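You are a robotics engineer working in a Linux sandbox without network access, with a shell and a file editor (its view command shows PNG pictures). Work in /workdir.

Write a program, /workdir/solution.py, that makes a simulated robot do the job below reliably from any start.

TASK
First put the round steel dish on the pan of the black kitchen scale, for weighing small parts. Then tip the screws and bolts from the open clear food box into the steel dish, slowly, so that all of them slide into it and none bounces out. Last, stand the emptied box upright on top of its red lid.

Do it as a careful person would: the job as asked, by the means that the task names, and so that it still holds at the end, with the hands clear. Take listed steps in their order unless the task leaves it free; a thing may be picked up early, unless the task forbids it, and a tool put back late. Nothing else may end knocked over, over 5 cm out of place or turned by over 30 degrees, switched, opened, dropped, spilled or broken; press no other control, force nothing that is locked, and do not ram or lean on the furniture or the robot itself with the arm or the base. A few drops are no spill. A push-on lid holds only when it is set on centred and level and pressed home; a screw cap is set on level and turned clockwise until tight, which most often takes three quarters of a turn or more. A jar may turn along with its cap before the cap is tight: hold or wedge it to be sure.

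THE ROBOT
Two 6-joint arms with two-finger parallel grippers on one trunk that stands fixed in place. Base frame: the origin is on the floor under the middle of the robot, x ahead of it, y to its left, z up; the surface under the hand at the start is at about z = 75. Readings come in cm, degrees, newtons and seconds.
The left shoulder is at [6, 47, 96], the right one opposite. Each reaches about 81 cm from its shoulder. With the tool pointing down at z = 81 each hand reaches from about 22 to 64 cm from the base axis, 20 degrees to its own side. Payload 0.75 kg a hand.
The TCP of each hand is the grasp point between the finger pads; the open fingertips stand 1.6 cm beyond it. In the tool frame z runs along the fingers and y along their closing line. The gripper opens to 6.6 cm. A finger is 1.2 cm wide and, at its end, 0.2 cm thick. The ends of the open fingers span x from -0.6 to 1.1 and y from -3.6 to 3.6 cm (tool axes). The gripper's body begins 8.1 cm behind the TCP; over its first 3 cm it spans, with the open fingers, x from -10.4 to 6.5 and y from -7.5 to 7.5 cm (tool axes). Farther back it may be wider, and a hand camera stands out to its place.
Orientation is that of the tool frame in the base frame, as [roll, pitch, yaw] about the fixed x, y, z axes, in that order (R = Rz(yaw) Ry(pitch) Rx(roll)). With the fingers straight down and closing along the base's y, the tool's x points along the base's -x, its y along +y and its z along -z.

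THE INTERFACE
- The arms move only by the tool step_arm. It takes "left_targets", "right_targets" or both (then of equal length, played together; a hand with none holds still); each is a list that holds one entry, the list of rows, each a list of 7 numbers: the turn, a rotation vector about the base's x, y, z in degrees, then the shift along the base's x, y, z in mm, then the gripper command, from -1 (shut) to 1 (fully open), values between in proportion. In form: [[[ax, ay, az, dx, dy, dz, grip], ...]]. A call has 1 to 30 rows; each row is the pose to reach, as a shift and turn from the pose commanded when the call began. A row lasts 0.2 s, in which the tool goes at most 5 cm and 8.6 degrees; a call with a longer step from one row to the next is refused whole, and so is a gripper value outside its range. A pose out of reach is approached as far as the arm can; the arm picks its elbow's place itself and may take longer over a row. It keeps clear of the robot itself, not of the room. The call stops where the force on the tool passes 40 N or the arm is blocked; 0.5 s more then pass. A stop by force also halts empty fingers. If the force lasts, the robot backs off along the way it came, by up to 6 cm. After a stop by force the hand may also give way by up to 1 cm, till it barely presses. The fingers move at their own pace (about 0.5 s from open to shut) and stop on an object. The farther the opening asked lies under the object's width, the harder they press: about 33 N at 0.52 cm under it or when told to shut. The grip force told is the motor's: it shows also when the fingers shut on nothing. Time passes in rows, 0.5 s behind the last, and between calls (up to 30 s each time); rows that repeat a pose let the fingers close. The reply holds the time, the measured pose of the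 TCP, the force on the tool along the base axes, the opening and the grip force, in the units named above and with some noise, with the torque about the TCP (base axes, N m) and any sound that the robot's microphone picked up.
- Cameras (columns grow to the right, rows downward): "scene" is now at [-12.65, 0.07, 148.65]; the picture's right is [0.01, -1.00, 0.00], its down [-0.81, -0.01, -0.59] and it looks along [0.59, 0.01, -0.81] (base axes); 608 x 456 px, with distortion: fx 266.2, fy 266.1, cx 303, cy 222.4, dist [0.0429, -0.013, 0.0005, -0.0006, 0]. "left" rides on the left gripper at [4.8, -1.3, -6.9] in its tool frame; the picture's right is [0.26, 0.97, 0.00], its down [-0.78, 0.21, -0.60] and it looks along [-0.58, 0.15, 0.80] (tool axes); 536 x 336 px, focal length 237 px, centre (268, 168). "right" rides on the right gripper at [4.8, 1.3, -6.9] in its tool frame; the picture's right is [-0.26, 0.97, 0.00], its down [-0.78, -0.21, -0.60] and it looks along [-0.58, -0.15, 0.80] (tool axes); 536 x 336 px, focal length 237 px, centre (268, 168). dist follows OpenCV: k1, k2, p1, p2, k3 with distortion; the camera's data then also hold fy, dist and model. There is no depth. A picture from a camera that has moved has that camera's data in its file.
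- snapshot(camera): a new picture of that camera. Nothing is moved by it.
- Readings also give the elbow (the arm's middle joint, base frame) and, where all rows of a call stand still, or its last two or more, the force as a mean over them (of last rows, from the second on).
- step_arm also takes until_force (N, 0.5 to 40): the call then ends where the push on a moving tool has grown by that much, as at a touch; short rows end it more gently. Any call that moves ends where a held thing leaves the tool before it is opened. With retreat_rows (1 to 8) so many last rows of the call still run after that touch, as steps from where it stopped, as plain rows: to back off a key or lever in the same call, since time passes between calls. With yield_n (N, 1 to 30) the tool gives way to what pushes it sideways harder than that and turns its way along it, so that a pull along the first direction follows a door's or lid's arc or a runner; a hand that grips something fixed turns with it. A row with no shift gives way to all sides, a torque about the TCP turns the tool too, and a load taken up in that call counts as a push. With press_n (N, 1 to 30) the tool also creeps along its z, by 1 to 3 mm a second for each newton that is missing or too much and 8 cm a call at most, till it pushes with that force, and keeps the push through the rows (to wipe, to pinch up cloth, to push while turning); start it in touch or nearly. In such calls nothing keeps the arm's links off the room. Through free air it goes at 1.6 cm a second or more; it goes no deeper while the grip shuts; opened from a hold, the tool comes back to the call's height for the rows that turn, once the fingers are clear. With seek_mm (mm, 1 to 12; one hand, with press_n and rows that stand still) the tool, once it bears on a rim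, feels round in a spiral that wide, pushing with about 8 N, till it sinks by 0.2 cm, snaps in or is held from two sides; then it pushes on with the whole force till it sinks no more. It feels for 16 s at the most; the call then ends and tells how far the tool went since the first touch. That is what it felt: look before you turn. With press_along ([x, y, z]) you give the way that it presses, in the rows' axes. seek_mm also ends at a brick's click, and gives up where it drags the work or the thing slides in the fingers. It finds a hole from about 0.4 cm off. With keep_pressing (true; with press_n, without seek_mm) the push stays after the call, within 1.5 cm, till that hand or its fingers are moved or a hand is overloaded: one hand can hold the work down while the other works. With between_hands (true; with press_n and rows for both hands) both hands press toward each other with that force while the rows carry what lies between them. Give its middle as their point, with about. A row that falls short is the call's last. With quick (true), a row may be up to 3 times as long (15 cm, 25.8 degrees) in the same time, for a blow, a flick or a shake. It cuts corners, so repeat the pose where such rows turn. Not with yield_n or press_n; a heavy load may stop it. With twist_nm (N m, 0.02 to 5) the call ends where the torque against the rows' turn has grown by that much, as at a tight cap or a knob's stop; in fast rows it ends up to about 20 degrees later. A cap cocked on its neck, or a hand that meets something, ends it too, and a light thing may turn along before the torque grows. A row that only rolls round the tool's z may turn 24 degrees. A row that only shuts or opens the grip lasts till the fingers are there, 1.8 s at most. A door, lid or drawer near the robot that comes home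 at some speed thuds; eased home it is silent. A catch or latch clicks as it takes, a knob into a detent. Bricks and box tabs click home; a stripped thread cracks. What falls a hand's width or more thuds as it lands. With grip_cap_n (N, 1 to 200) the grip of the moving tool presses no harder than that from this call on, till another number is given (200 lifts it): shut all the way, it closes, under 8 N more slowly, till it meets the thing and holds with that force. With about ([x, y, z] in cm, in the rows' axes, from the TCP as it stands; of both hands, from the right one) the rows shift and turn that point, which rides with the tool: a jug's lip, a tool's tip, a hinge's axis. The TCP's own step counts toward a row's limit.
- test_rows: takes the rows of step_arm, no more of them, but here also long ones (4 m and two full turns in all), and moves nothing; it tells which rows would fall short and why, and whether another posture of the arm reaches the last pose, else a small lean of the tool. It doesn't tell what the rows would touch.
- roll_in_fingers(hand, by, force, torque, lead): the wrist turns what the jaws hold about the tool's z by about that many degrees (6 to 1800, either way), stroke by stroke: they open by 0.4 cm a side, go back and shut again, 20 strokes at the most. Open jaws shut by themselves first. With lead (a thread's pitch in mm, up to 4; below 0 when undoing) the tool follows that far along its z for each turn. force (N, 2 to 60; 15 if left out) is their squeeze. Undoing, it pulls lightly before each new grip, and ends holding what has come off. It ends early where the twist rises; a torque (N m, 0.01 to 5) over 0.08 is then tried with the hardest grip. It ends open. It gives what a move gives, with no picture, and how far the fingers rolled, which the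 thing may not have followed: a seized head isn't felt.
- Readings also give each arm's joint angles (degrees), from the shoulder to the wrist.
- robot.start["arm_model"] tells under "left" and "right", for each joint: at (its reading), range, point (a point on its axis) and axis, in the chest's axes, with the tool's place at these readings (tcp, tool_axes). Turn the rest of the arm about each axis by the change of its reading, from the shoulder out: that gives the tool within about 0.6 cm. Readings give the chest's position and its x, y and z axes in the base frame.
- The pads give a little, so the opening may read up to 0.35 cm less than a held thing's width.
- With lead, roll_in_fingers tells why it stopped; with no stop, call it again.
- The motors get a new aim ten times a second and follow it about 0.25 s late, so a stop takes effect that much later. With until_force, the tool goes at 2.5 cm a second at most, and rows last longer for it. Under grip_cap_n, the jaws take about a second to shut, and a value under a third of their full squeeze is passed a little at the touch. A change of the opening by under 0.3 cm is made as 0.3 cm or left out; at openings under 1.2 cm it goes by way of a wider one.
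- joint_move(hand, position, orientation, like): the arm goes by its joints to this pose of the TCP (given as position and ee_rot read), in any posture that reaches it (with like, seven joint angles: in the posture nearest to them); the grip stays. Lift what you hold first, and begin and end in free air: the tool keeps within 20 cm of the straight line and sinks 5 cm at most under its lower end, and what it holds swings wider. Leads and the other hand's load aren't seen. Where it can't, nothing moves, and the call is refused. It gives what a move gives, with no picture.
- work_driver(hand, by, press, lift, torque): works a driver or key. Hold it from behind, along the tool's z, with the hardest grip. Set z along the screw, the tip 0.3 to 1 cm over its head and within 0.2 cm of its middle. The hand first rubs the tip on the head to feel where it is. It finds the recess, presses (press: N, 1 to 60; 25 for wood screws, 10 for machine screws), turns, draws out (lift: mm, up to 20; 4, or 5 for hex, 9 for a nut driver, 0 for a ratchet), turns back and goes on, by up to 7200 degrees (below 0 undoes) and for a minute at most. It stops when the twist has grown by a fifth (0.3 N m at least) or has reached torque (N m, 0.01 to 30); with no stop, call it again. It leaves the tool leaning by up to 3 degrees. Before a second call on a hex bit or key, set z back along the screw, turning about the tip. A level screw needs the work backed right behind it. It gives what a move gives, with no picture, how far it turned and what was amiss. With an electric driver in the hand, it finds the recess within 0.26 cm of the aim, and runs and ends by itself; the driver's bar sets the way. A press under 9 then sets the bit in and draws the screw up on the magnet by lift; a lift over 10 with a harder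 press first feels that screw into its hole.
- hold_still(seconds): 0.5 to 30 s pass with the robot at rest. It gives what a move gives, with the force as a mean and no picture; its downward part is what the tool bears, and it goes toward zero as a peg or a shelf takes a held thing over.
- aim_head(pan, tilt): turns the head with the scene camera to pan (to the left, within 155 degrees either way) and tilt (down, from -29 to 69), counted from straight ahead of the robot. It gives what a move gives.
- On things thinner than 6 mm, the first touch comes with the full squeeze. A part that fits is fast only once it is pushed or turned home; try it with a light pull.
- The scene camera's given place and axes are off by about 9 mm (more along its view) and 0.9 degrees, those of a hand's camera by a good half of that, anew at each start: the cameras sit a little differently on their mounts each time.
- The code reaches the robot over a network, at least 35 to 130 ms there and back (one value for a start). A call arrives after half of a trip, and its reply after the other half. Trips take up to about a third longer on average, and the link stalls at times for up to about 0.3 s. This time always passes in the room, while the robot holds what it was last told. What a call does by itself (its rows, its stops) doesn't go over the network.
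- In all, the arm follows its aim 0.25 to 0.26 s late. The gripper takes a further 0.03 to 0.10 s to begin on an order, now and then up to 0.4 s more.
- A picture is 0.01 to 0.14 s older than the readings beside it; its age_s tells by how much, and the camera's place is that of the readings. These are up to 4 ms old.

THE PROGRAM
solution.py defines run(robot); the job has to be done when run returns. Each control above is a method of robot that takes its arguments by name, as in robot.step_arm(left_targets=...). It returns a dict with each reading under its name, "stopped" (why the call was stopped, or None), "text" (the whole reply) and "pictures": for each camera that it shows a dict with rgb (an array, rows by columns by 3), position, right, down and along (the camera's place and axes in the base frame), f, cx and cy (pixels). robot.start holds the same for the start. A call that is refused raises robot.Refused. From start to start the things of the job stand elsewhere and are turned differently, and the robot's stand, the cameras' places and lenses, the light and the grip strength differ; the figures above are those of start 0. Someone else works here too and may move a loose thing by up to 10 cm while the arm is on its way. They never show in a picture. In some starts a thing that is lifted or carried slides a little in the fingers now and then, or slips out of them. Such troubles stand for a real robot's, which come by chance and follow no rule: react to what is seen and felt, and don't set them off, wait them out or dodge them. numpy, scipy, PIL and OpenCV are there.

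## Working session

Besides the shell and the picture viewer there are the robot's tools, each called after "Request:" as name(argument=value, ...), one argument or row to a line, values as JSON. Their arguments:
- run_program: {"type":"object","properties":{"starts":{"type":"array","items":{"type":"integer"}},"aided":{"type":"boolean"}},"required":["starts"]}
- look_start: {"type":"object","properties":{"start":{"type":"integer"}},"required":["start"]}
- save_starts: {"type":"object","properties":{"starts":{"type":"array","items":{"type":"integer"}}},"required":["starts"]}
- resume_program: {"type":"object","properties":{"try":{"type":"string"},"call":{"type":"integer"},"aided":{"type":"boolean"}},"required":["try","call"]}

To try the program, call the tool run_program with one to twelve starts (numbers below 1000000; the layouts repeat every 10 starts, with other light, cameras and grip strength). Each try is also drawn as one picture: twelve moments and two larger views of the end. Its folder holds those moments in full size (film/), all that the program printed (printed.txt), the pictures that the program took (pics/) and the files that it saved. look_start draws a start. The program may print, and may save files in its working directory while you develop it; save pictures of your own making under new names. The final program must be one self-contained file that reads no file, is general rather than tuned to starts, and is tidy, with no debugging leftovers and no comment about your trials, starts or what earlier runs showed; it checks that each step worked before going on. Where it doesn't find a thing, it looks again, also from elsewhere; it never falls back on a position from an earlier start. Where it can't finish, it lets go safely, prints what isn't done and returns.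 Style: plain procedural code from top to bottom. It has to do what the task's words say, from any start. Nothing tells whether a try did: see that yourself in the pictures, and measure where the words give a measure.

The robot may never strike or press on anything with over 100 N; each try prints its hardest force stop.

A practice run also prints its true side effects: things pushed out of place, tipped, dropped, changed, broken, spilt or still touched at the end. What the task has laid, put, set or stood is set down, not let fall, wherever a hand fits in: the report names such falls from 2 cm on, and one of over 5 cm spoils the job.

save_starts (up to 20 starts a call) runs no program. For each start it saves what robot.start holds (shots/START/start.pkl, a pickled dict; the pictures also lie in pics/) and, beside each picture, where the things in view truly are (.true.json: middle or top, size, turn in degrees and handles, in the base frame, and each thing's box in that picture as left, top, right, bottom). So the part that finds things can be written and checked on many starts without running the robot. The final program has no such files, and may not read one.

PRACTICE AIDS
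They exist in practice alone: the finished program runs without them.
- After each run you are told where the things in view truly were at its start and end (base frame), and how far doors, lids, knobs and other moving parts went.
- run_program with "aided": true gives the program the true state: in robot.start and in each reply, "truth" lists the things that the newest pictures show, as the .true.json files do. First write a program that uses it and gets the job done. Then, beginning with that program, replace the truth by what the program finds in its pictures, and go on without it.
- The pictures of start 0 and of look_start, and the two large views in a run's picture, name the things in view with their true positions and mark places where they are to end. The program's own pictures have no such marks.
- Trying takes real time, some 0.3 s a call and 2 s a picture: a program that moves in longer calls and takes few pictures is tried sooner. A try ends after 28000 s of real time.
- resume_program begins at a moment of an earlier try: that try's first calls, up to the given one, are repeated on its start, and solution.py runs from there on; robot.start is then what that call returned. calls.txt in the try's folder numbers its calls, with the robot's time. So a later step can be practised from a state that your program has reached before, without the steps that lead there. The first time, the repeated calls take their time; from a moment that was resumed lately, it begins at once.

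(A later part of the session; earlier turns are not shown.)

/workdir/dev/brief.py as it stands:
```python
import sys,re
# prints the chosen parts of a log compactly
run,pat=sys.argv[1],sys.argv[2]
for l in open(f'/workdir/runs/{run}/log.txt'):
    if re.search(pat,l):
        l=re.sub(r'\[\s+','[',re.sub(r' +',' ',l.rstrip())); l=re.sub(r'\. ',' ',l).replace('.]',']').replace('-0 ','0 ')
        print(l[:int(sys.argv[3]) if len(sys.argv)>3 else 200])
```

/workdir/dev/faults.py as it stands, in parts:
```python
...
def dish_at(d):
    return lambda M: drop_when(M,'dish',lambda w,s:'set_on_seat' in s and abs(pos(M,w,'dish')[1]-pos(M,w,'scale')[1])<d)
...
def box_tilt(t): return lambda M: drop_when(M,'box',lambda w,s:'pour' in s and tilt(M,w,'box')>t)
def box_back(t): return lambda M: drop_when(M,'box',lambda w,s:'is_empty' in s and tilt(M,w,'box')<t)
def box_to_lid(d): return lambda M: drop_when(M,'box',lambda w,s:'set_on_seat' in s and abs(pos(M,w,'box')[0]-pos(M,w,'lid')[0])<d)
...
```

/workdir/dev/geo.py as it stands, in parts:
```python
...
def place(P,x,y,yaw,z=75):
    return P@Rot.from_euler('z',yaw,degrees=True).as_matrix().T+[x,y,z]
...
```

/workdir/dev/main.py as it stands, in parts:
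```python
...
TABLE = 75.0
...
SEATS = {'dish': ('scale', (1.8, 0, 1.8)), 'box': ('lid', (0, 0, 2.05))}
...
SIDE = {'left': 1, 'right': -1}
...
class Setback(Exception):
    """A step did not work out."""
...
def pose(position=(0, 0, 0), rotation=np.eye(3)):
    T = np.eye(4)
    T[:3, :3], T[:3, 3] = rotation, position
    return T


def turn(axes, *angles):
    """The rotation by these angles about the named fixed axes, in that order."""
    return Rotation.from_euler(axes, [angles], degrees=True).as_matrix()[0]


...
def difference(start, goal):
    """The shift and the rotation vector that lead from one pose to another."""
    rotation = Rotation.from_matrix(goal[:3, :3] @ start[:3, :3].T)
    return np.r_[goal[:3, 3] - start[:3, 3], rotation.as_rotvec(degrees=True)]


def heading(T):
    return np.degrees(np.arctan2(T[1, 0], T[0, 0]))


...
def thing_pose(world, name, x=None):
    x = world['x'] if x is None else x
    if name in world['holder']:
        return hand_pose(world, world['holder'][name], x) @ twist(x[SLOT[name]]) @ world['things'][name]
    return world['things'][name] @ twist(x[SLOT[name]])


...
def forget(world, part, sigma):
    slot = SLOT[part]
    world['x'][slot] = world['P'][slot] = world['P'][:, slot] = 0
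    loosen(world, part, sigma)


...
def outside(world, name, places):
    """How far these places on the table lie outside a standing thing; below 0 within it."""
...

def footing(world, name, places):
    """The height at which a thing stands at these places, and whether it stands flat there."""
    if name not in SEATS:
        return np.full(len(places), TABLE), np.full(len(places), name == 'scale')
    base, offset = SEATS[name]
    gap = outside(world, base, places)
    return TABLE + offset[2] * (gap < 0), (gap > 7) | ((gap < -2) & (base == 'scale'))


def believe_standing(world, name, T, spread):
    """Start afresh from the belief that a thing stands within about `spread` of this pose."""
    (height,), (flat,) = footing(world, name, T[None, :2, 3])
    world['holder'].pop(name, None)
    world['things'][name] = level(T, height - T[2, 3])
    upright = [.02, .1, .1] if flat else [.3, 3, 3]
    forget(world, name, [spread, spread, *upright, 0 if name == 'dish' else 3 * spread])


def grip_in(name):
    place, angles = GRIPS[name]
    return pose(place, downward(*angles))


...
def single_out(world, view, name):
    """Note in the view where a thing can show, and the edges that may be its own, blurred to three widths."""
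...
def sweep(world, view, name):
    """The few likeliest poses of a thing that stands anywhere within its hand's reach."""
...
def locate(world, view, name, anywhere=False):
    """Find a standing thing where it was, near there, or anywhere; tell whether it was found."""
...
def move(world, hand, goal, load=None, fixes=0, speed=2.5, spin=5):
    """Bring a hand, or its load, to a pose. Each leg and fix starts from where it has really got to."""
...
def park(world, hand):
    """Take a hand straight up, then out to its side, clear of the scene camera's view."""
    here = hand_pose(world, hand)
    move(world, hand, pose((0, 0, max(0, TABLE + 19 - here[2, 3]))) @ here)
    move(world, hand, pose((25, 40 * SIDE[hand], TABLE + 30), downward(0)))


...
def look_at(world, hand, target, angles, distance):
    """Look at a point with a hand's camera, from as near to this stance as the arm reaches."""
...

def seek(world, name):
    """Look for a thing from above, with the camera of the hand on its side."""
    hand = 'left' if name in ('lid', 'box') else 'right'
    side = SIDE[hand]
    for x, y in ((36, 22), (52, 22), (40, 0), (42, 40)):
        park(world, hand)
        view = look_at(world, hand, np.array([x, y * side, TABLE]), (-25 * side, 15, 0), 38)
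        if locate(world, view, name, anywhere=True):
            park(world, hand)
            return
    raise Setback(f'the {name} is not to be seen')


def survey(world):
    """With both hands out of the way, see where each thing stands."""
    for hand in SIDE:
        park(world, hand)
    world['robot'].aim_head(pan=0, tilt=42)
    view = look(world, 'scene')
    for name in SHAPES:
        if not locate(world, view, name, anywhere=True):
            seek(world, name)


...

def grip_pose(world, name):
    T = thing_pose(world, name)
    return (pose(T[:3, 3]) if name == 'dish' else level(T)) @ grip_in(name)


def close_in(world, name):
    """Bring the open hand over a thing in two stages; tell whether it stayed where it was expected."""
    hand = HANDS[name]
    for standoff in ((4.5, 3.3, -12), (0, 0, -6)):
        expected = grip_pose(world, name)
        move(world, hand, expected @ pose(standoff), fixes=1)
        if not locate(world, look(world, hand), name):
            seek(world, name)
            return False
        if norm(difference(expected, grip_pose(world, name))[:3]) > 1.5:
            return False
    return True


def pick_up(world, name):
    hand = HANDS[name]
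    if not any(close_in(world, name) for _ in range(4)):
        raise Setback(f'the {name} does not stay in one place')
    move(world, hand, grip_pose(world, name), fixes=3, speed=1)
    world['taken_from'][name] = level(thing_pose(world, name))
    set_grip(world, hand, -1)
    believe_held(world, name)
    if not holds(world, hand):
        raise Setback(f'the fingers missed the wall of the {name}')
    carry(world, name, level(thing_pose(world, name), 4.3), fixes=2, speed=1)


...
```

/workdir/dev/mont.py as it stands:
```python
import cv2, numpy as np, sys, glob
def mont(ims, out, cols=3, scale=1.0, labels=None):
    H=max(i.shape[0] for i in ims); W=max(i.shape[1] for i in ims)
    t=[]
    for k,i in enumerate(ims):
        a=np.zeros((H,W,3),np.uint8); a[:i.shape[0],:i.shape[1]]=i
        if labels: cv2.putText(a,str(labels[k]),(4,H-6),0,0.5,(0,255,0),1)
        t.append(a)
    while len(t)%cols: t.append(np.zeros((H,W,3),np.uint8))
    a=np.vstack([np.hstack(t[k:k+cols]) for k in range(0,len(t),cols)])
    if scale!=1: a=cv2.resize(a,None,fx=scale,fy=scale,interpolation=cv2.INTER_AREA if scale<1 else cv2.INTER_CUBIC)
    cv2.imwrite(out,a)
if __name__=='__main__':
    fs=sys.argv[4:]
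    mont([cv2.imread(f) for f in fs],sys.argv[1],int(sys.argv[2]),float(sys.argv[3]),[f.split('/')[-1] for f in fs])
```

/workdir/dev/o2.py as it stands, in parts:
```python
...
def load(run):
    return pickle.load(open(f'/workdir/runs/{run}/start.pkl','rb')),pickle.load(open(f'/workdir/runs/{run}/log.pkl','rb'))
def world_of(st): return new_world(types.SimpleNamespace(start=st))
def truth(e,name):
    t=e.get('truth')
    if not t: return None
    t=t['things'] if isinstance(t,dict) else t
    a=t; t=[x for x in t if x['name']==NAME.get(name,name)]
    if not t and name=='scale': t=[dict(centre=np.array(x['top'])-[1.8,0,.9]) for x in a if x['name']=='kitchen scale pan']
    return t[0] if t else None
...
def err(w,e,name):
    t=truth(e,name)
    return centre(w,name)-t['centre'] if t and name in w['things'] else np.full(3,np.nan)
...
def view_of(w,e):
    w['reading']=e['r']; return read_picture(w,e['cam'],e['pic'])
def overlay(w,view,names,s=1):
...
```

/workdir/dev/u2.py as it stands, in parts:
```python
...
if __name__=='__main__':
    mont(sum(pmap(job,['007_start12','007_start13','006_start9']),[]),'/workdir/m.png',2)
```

View /workdir/runs/013_start33/film.png

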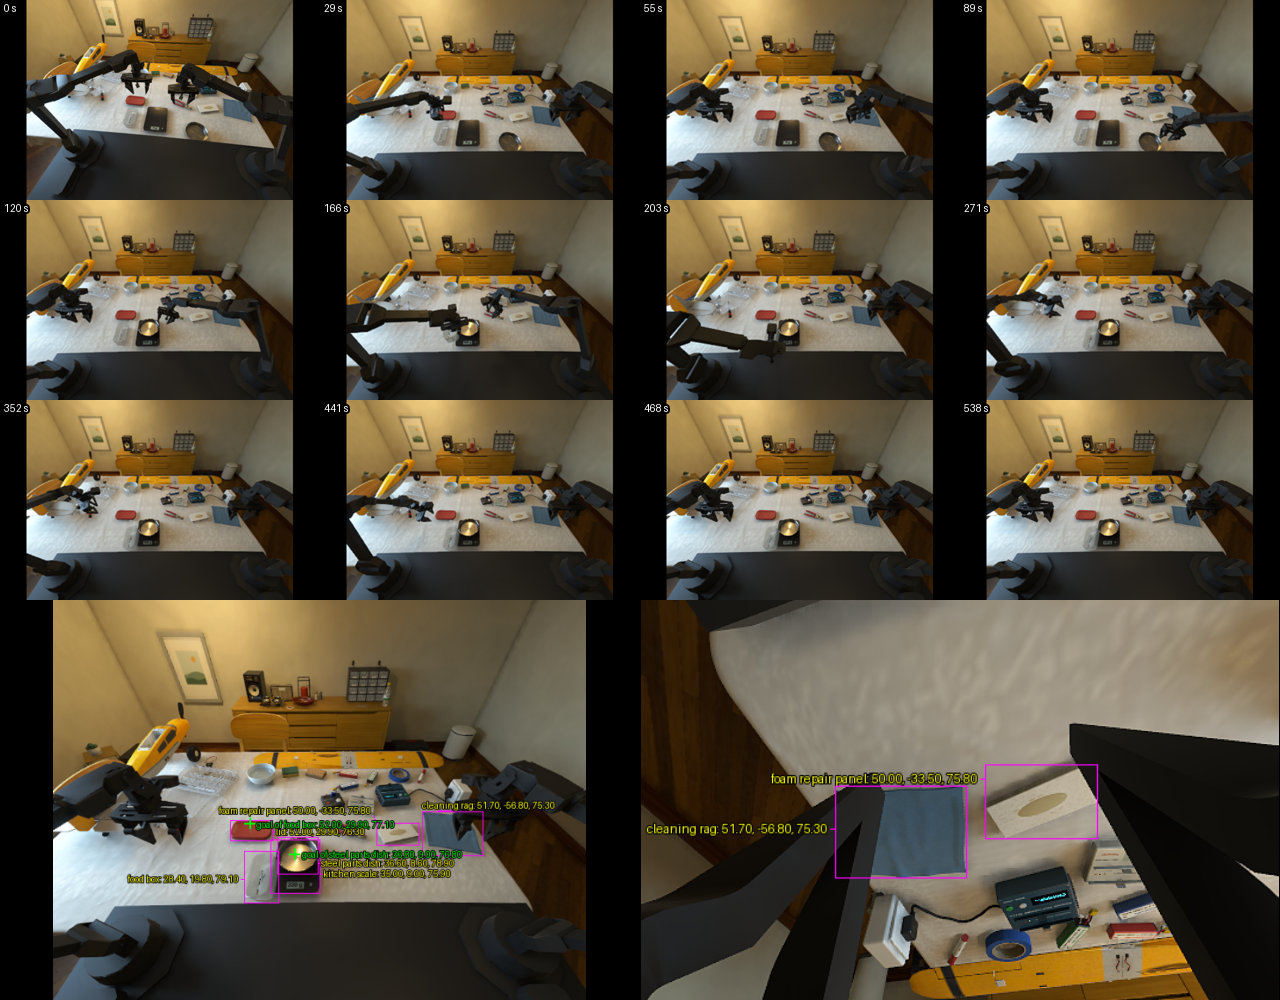

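```bash
cd /workdir && python dev/brief.py 013_start33 'LOOK|locate.*box|observe.*box' 170 | sed -n '28,75p'; python dev/brief.py 013_start31 'LOOK|locate.*dish|observe .*dish. d' 170 | sed -n '10,40p'; python dev/brief.py 013_start34 'LOOK|locate.*box' 170 | sed -n '28,50p'
```

```text
 observe ['box'] b39 | box [33.2 27.8 82.6] h1 t1 ERR [-0.1 0 0 ] true t0 low 79.5
#16 call 120 t192.9 LOOK scene survey
 locate True b24 b24 b24 b18 b17 | box [28.4 20.2 78.1] h5 t0 ERR [0 0.4 -1 ] true t21 low 74.7
#17 call 125 t203.3 LOOK left pick_up/close_in
 locate True b8 b21 | box [31.3 28.4 78 ] h0 t0 ERR [2.9 8.6 -1.1] true t21 low 74.7
#18 call 128 t206.7 LOOK left pick_up/close_in
 locate False b12 b17 | box [31.3 28.4 78 ] h0 t0 ERR [2.9 8.6 -1.1] true t21 low 74.7
#19 call 134 t214.8 LOOK left pick_up/close_in/seek/look_at
 locate True b13 b28 b28 b32 b23 | box [44.8 28 78.1] h-88 t2 ERR [16.4 8.2 -1 ] true t21 low 74.7
#20 call 141 t227.8 LOOK left pick_up/close_in
 locate True b0 b23 | box [48.4 33.5 77.7] h-84 t3 ERR [20 13.7 -1.4] true t21 low 74.7
#21 call 144 t231.2 LOOK left pick_up/close_in
 locate False b16 b19 | box [48.4 33.5 77.7] h-84 t3 ERR [20 13.7 -1.4] true t21 low 74.7
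#22 call 152 t243.6 LOOK left pick_up/close_in/seek/look_at
 locate True b14 b28 b24 b30 b16 | box [44.6 28.1 78 ] h-89 t3 ERR [16.2 8.3 -1.1] true t21 low 74.7
#23 call 160 t256.1 LOOK scene survey
 locate True b18 b23 b24 b18 b17 | box [45.8 27.8 77.6] h-91 t4 ERR [17.4 8 -1.5] true t21 low 74.7
#24 call 166 t268.3 LOOK left pick_up/close_in
 locate True b-1 b27 | box [48.9 32.5 77.7] h-88 t7 ERR [20.5 12.7 -1.4] true t21 low 74.7
#25 call 169 t271.6 LOOK left pick_up/close_in
 locate True b19 b16 | box [48.9 32.6 77.7] h-88 t7 ERR [20.5 12.8 -1.4] true t21 low 74.7
#26 call 172 t275.3 LOOK left pick_up/close_in
 locate False b15 b19 | box [48.9 32.6 77.7] h-88 t7 ERR [20.5 12.8 -1.4] true t21 low 74.7
#27 call 180 t288.1 LOOK left pick_up/close_in/seek/look_at
 locate True b19 b24 b25 b30 b19 | box [44.7 27.9 78.1] h-90 t3 ERR [16.3 8.1 -1 ] true t21 low 74.7
#28 call 187 t301.0 LOOK left pick_up/close_in
 locate True b0 b26 | box [48.9 32.4 77.5] h-90 t4 ERR [20.5 12.6 -1.6] true t21 low 74.7
#29 call 190 t304.4 LOOK left pick_up/close_in
 locate True b18 b16 | box [48.9 32.4 77.4] h-90 t4 ERR [20.5 12.6 -1.7] true t21 low 74.7
#30 call 193 t307.9 LOOK left pick_up/close_in
 locate True b22 b19 | box [48.9 32.2 77.3] h-90 t4 ERR [20.5 12.4 -1.8] true t21 low 74.7
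#31 call 209 t333.1 LOOK scene survey
 locate True b27 b23 b22 b19 b16 | box [47.3 28.5 79.9] h-88 t8 ERR [18.9 8.7 0.8] true t21 low 74.7
#32 call 215 t345.3 LOOK left pick_up/close_in
 locate True b2 b19 | box [49.1 32.4 80.1] h-86 t5 ERR [20.7 12.6 1 ] true t21 low 74.7
#33 call 218 t348.4 LOOK left pick_up/close_in
 locate False b16 b16 | box [49.1 32.4 80.1] h-86 t5 ERR [20.7 12.6 1 ] true t21 low 74.7
#34 call 226 t360.8 LOOK left pick_up/close_in/seek/look_at
 locate True b9 b30 b29 b31 b19 | box [44.7 28.1 78.1] h-93 t2 ERR [16.3 8.3 -1 ] true t21 low 74.7
#35 call 233 t374.0 LOOK left pick_up/close_in
 locate True b-1 b27 | box [49 32 77.8] h-86 t4 ERR [20.6 12.2 -1.3] true t21 low 74.7
#36 call 236 t377.0 LOOK left pick_up/close_in
 locate True b17 b17 | box [48.9 32.2 77.7] h-86 t4 ERR [20.5 12.4 -1.4] true t21 low 74.7
#37 call 239 t380.4 LOOK left pick_up/close_in
 locate True b11 b26 | box [49.6 17.8 80.4] h-117 t1 ERR [21.2 -2 1.3] true t21 low 74.7
#38 call 250 t396.7 LOOK scene survey
 locate True b-2 b24 b24 b35 b16 | box [14.2 54.8 78 ] h-91 t0 ERR [-14.2 35 -1.1] true t21 low 74.7
#39 call 257 t409.6 LOOK left pick_up/close_in
#8 call 51 t87.1 LOOK right pick_up/close_in
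 locate True d49 d49 | dish [34.1 -27.9 77.1] h0 t0 ERR [0.3 -0.2 0 ] true t0 low 75.0
#9 call 54 t90.7 LOOK right pick_up/close_in
 locate True d43 d42 | dish [34.2 -27.9 77.1] h0 t0 ERR [0.4 -0.2 0 ] true t0 low 75.0
#10 call 60 t99.5 LOOK scene
#11 call 78 t128.2 LOOK scene survey
 locate True d36 d39 d39 d26 d17 | dish [39.1 -12.5 77 ] h4 t11 ERR [0.8 -0.5 -1.2] true t17 low 73.4
#12 call 82 t137.8 LOOK right pick_up/close_in
 locate True d44 d32 | dish [38.8 -12.3 77.6] h4 t13 ERR [0.5 -0.3 -0.6] true t17 low 73.4
#13 call 85 t141.2 LOOK right pick_up/close_in
 locate True d40 d32 | dish [38.7 -12.2 77.7] h4 t13 ERR [0.4 -0.2 -0.5] true t17 low 73.4
#14 call 91 t150.1 LOOK scene
#15 call 95 t155.2 LOOK scene set_on_seat
#16 call 99 t159.6 LOOK scene set_on_seat
#17 call 113 t185.4 LOOK scene survey
 locate True d55 d55 d54 d26 d19 | dish [40.8 -1 78.9] h1 t0 ERR [0.2 -0.2 0 ] true t0 low 76.8
#18 call 118 t196.5 LOOK left pick_up/close_in
#19 call 122 t201.2 LOOK left pick_up/close_in
#20 call 131 t217.2 LOOK right pour
#21 call 139 t232.6 LOOK right pour
#22 call 142 t237.3 LOOK right pour
#23 call 146 t243.1 LOOK right pour
#24 call 150 t249.0 LOOK right pour
#25 call 154 t255.2 LOOK right pour
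#26 call 158 t261.1 LOOK right pour
#27 call 162 t267.0 LOOK right pour
#28 call 179 t301.3 LOOK right is_empty/look_at_held_box/look_at
#29 call 184 t308.9 LOOK right set_on_seat/look_at_held_box/look_at
#30 call 201 t340.7 LOOK scene survey
 locate True d54 d55 d53 d28 d24 | dish [40.9 -0.9 78.9] h1 t0 ERR [0.3 -0.1 0 ] true t0 low 76.8
#23 call 154 t244.7 LOOK right is_empty/look_at_held_box/look_at
#24 call 175 t279.9 LOOK scene survey
 locate True b42 b42 b41 b41 b21 | box [47.3 20.2 78.3] h-91 t3 ERR [0.2 0.1 0.3] true t0 low 75.0
#25 call 181 t292.7 LOOK left pick_up/close_in
 locate True b31 b33 | box [47.4 20.2 78.1] h-90 t3 ERR [0.3 0.1 0.1] true t0 low 75.0
#26 call 185 t297.5 LOOK left pick_up/close_in
 locate True b32 b38 | box [47.4 20.2 78.1] h-90 t3 ERR [0.3 0.1 0.1] true t0 low 75.0
#27 call 197 t317.2 LOOK right set_on_seat/look_at_held_box/look_at
#28 call 215 t347.4 LOOK scene survey
 locate True b48 b48 b49 b49 b48 | box [57.4 20.3 80.1] h-92 t5 ERR [0.4 0.6 0 ] true t5 low 76.2
```

```bash
cd /workdir && cp dev/main.py dev/main_v1.py && cat dev/o2.py && python - <<'E'
import re
p='dev/main.py'; s=open(p).read()
old=s[s.index("def footing("):s.index("def grip_in(")]
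new='''def footing(world, name, places):
    """The height at which a thing stands at these places, and by how many degrees it may lean there."""
    height, lean = np.full(len(places), TABLE), np.full(len(places), 3 if name == 'lid' else .1)
    for base, offset in SEATS.values() if name in SEATS else []:
        gap = outside(world, base, places)
        height += np.interp(gap, (0, 7), (offset[2], 0))
        lean[gap < 7] = 10
        lean[gap < -2] = 3 if base == 'lid' else .1
    return height, lean


def believe_standing(world, name, T, spread):
    """Start afresh from the belief that a thing stands within about `spread` of this pose."""
    (height,), (lean,) = footing(world, name, T[None, :2, 3])
    yaw, yaw_spread = (0, 0) if name == 'dish' else (heading(T), 3 * spread)
    world['holder'].pop(name, None)
    world['things'][name] = pose((*T[:2, 3], height), turn('z', yaw))
    forget(world, name, [spread, spread, .08 * lean, lean, lean, yaw_spread])


'''
s=s.replace(old,new)
old=s[s.index("def grip_pose("):s.index("def close_in(")]
s=s.replace(old,'')
s=s.replace("expected = grip_pose(world, name)\n        move(world, hand, expected @ pose(standoff), fixes=1)","expected = thing_pose(world, name) @ grip_in(name)\n        move(world, hand, expected @ pose(standoff), fixes=1)")
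s=s.replace("if norm(difference(expected, grip_pose(world, name))[:3]) > 1.5:","if norm(difference(expected, thing_pose(world, name) @ grip_in(name))[:3]) > 1.5:")
s=s.replace("move(world, hand, grip_pose(world, name), fixes=3, speed=1)","move(world, hand, thing_pose(world, name) @ grip_in(name), fixes=3, speed=1)")
old=s[s.index("def seek("):s.index("def survey(")]
new='''def seek(world, name):
    """Look for a thing with the camera of the hand on its side, then straight at its likeliest place."""
    hand = 'left' if name in ('lid', 'box') else 'right'
    side = SIDE[hand]
    stance = (-25 * side, 15, 0), 38
    park(world, hand)
    for x, y in ((36, 22), (52, 22), (40, 0), (42, 40)):
        view = look_at(world, hand, np.array([x, y * side, TABLE]), *stance)
        single_out(world, view, name)
        view = look_at(world, hand, sweep(world, view, name)[0][:3, 3], *stance)
        park(world, hand)
        ...
'''
open(p,'w').write(s)
E
grep -n "grip_pose" dev/main.py
```

```text
import sys,pickle,time,cv2,numpy as np,types,copy
sys.path.insert(0,'/workdir/dev')
import main
from main import *
from mont import mont
np.set_printoptions(precision=2,suppress=True,linewidth=200)
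NAME={'scale':'kitchen scale','lid':'lid','dish':'steel parts dish','box':'food box'}
HALF={'scale':.9,'lid':1.3,'dish':2.1,'box':3.05}
def load(run):
    return pickle.load(open(f'/workdir/runs/{run}/start.pkl','rb')),pickle.load(open(f'/workdir/runs/{run}/log.pkl','rb'))
def world_of(st): return new_world(types.SimpleNamespace(start=st))
def truth(e,name):
    t=e.get('truth')
    if not t: return None
    t=t['things'] if isinstance(t,dict) else t
    a=t; t=[x for x in t if x['name']==NAME.get(name,name)]
    if not t and name=='scale': t=[dict(centre=np.array(x['top'])-[1.8,0,.9]) for x in a if x['name']=='kitchen scale pan']
    return t[0] if t else None
def centre(w,name): return (thing_pose(w,name)@[0,0,HALF[name],1])[:3]
def err(w,e,name):
    t=truth(e,name)
    return centre(w,name)-t['centre'] if t and name in w['things'] else np.full(3,np.nan)
def tc(L,e,name):
    i=[k for k,x in enumerate(L) if x is e][0]
    for x in sorted(range(len(L)),key=lambda k:abs(k-i)):
        t=truth(L[x],name)
        if t: return np.array(t['centre'])
def clone(w): return dict(w,**{k:w[k].copy() for k in ('x','P','things','holder')})
def view_of(w,e):
    w['reading']=e['r']; return read_picture(w,e['cam'],e['pic'])
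def overlay(w,view,names,s=1):
    im=view['rgb'][...,::-1].copy()
    if s!=1: im=cv2.resize(im,None,fx=s,fy=s,interpolation=cv2.INTER_CUBIC)
    for name in names:
        if name not in w['things']: continue
        _,uv,_,shown=outline(view,name,seen_pose(w,view,name,w['x']),80)
        shown=shown>0
        for k,u in zip(np.nonzero(shown)[0],uv[shown]):
            cv2.circle(im,tuple(np.rint(((u+.5)*s-.5)*16).astype(int)),12,[(0,255,0),(255,0,255),(0,0,255),(255,255,0),(255,0,0)][k//80],-1,cv2.LINE_AA,4)
    return im
RUNS=['007_start%d'%k for k in (10,12,13,14,15,16)]+['006_start%d'%k for k in (7,8,9,11)]
def pmap(f,xs):
    from multiprocessing import Pool
    cv2.setNumThreads(1)
    with Pool(2) as p: return p.map(f,xs,1)
```

```bash
cd /workdir && python - <<'E'
p='dev/main.py'; s=open(p).read()
old=s[s.index("def seek("):s.index("def survey(")]
new='''def seek(world, name):
    """Look round for a thing with the camera of the hand on its side, then straight at its likeliest place."""
    hand = 'left' if name in ('lid', 'box') else 'right'
    stance = (-25 * SIDE[hand], 15, 0), 38
    for x, y in ((36, 22), (52, 22), (40, 0), (42, 40)):
        park(world, hand)
        view = look_at(world, hand, np.array([x, y * SIDE[hand], TABLE]), *stance)
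        single_out(world, view, name)
        view = look_at(world, hand, sweep(world, view, name)[0][:3, 3], *stance)
        if locate(world, view, name, anywhere=True):
            park(world, hand)
            return
    raise Setback(f'the {name} is not to be seen')


'''
s=s.replace(old,new)
open(p,'w').write(s)
E
cat > dev/v1.py <<'E'
import sys; sys.path.insert(0,'/workdir/dev')
from o2 import *
import main as M
def replay(run,name,idx,release):
    st,L=load(run); w=world_of(st); w.update({k:v.copy() for k,v in L[idx[0]]['w'].items()})
    w['reading']=L[idx[0]]['r']
    believe_standing(w,name,thing_pose(w,name),1)
    ims=[]
    for i in idx:
        e=L[i]; v=view_of(w,e); Q=[]
        oq=M.quality
        def q(*a): r=oq(*a); Q.append(round(r,2)); return r
        M.quality=q; r=locate(w,v,name,e['cam']=='scene'); M.quality=oq
        T=thing_pose(w,name); t=truth(e,name)
        print(run,i,e['cam'],r,Q,'err',err(w,e,name),'tilt',round(np.degrees(np.arccos(T[2,2]))),'true',t and t['tilt'],'h',round(heading(T)))
        ims.append(cv2.resize(overlay(w,v,[name]),(608,400)))
    return ims
a=replay('013_start33','box',[16,17,18],None)
b=replay('013_start31','dish',[11,12,13],None)
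c=replay('013_start34','box',[24,25,26],None)
cv2.imwrite('/workdir/m.png',np.vstack([np.hstack(a),np.hstack(b)]))
E
OMP_NUM_THREADS=1 python dev/v1.py
```

```text
013_start33 16 scene True [np.float64(0.29), np.float64(0.29), np.float64(0.29), np.float64(0.17), np.float64(0.17)] err [-0.42 -0.45  0.61] tilt 20 true 21 h 7
013_start33 17 left True [np.float64(0.31), np.float64(0.31)] err [-0.06 -0.01  0.08] tilt 22 true 21 h 6
013_start33 18 left True [np.float64(0.21), np.float64(0.25)] err [-0.    0.01 -0.01] tilt 22 true 21 h 6
013_start31 11 scene True [np.float64(0.44), np.float64(0.44), np.float64(0.44), np.float64(0.27), np.float64(0.16)] err [ 0.12 -0.16 -0.1 ] tilt 14 true 17 h 0
013_start31 12 right True [np.float64(0.45), np.float64(0.45)] err [ 0.46 -0.16 -0.37] tilt 14 true 17 h 0
013_start31 13 right True [np.float64(0.4), np.float64(0.36)] err [ 0.45 -0.15 -0.3 ] tilt 14 true 17 h 0
013_start34 24 scene True [np.float64(0.44), np.float64(0.42), np.float64(0.44), np.float64(0.41), np.float64(0.44)] err [-1.36 -0.39  1.85] tilt 25 true 0 h -90
013_start34 25 left True [np.float64(0.09), np.float64(0.32)] err [ 0.37  0.07 -0.  ] tilt 2 true 0 h -88
013_start34 26 left True [np.float64(0.37), np.float64(0.37)] err [0.3  0.22 0.07] tilt 2 true 0 h -88
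```

View /workdir/m.png

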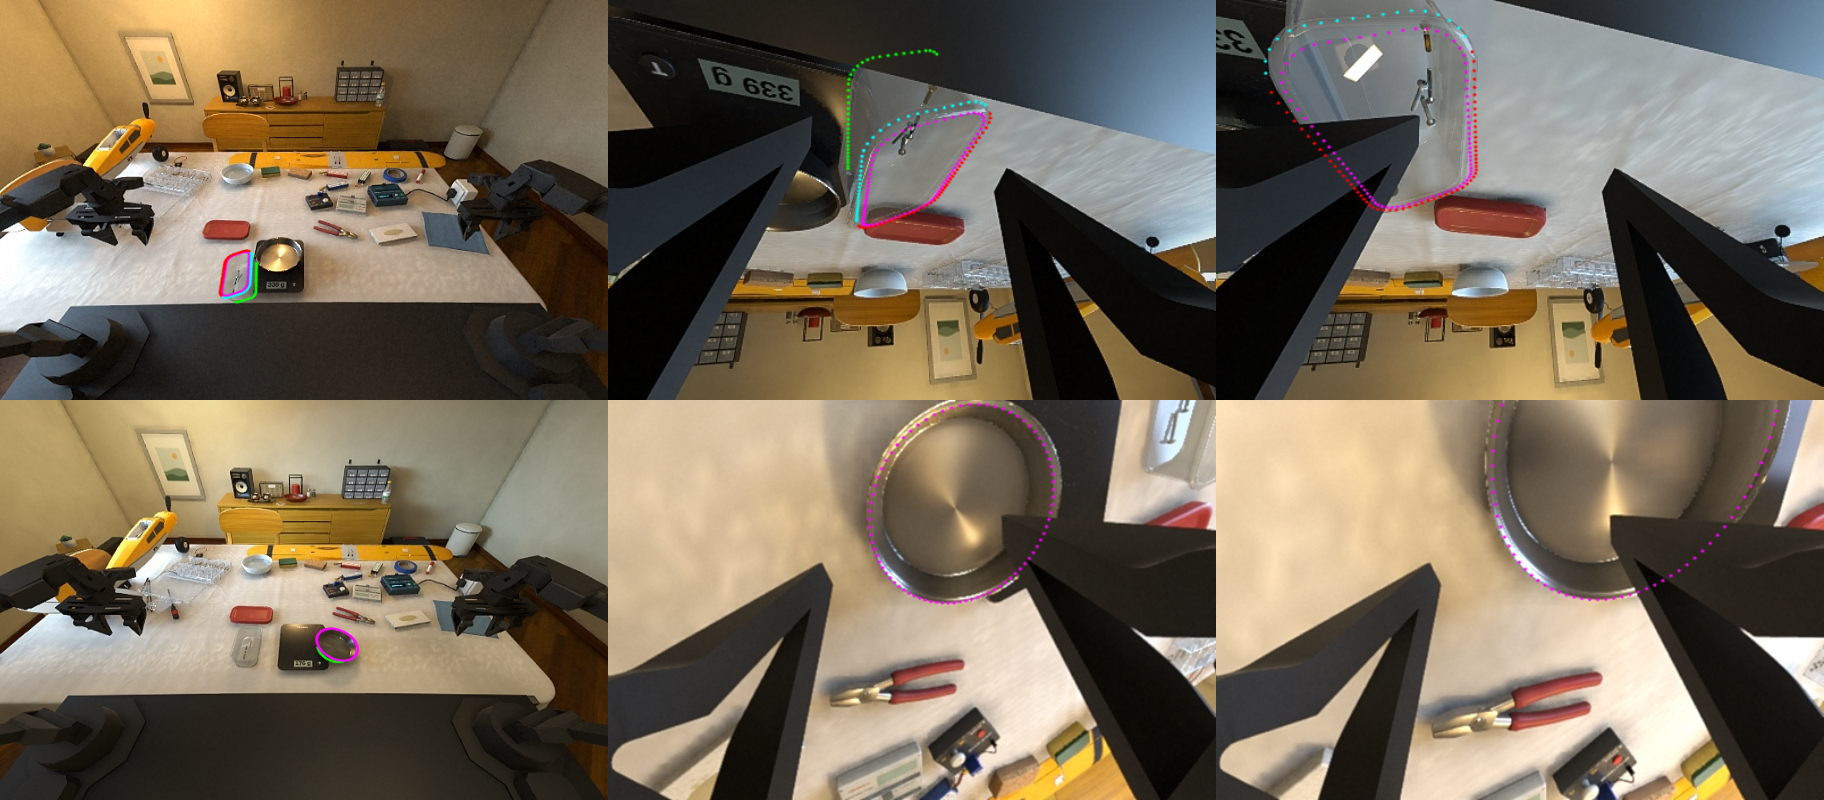

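```bash
cd /workdir && awk '$2>48 && $2<54' runs/007_start12/calls.txt; cat > dev/plan.json <<'E'
{"40":"box_tilt(4)","41":"box_tilt(10)","42":"box_tilt(25)","43":"box_back(30)","44":"box_to_lid(7)","45":"box_to_lid(3)","46":"dish_at(15)","47":"dish_at(7)","48":"blind","49":"shifted"}
E
cat >> dev/faults.py <<'E'
def shifted(M):
    """the belief is put off by 9 cm, as if the thing had been moved"""
    op,os_=M.pick_up,M.set_on_seat; S={'box':(-4,8),'scale':(5,-7),'lid':(-6,6.5)}
    def off(w,n):
        if n in S: w['things'][n]=M.pose((*S.pop(n),0))@w['things'][n]; print('FAULT shifted',n)
    def pick_up(w,n): off(w,n); op(w,n)
    def set_on_seat(w,n,*a): off(w,M.SEATS[n][0]); os_(w,n,*a)
    M.pick_up,M.set_on_seat=pick_up,set_on_seat
E
```

```text
43 49.1 s step_arm
44 49.1 s snapshot
45 49.1 s snapshot
46 51.6 s step_arm
47 53.0 s step_arm
```

Request:
resume_program(
  try="007_start12",
  call=46,
  aided=true,
)

```text
start 12: the program ran to its end; ended at 320 s after 174 calls; force stops 0; side effects: none; picture: runs/014_start12/film.png
truly, at the start (base frame, cm): steel parts dish middle [35.2, -29.0, 77.1], turned 86.0 degrees; kitchen scale pan top [36.8, 4.0, 76.8], turned -90.0 degrees; food box middle [33.0, 23.0, 78.0], turned 0.0 degrees; steel bolt middle [33.3, 24.2, 75.6], turned -90.0 degrees; brass bolt middle [30.2, 24.2, 75.6], turned -90.0 degrees; nylon wing screw middle [36.0, 23.0, 75.7], turned -90.0 degrees; nylon wing screw middle [27.6, 22.1, 75.7], turned -90.0 degrees; lid middle [52.0, 24.9, 76.3], turned -90.0 degrees; kitchen scale tare button middle [26.4, -1.5, 76.9], slid to -0.0 (shut 0.0, open 0.2); kitchen scale middle [35.0, 4.0, 75.9], turned -90.0 degrees; pliers middle [50.8, -16.7, 75.8],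 turned -118.0 degrees; foam repair panel middle [50.0, -38.5, 75.8], turned -76.0 degrees; servo tester knob middle [68.1, -14.1, 78.6], turned to -120.0 degrees (shut -120.0, open 120.0)
truly, at the end (base frame, cm): steel parts dish middle [36.5, 4.1, 78.9], turned 104.0 degrees; kitchen scale pan top [36.8, 4.0, 76.8], turned -90.0 degrees; food box middle [52.0, 24.8, 80.0], turned -90.0 degrees; steel bolt middle [39.6, 6.6, 78.5], turned 100.0 degrees; brass bolt middle [37.1, 9.2, 78.4], turned 165.0 degrees; nylon wing screw middle [38.7, 4.7, 78.5], turned -27.0 degrees; nylon wing screw middle [40.3, 5.1, 78.5], turned 162.0 degrees; lid middle [52.0, 24.9, 76.3], turned -90.0 degrees; foam repair panel middle [50.0, -38.5, 75.8], turned -76.0 degrees
truly, parts that move: kitchen scale tare button slides from 0 (shut) to 2 (open) mm: -0 at the start, -0 to -0 on the way, -0 at the end; servo tester knob turns from -120 (shut) to 120 (open) degrees: -120 at the start, -120 to -120 on the way, -120 at the end; servo tester power button slides from 0 (shut) to 2 (open) mm: -0 at the start, -0 to -0 on the way, -0 at the end; compartment box lid turns from 0 (shut) to 181 (open) degrees: 181 at the start, 181 to 181 on the way, 181 at the end
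scenario None
Done.
```

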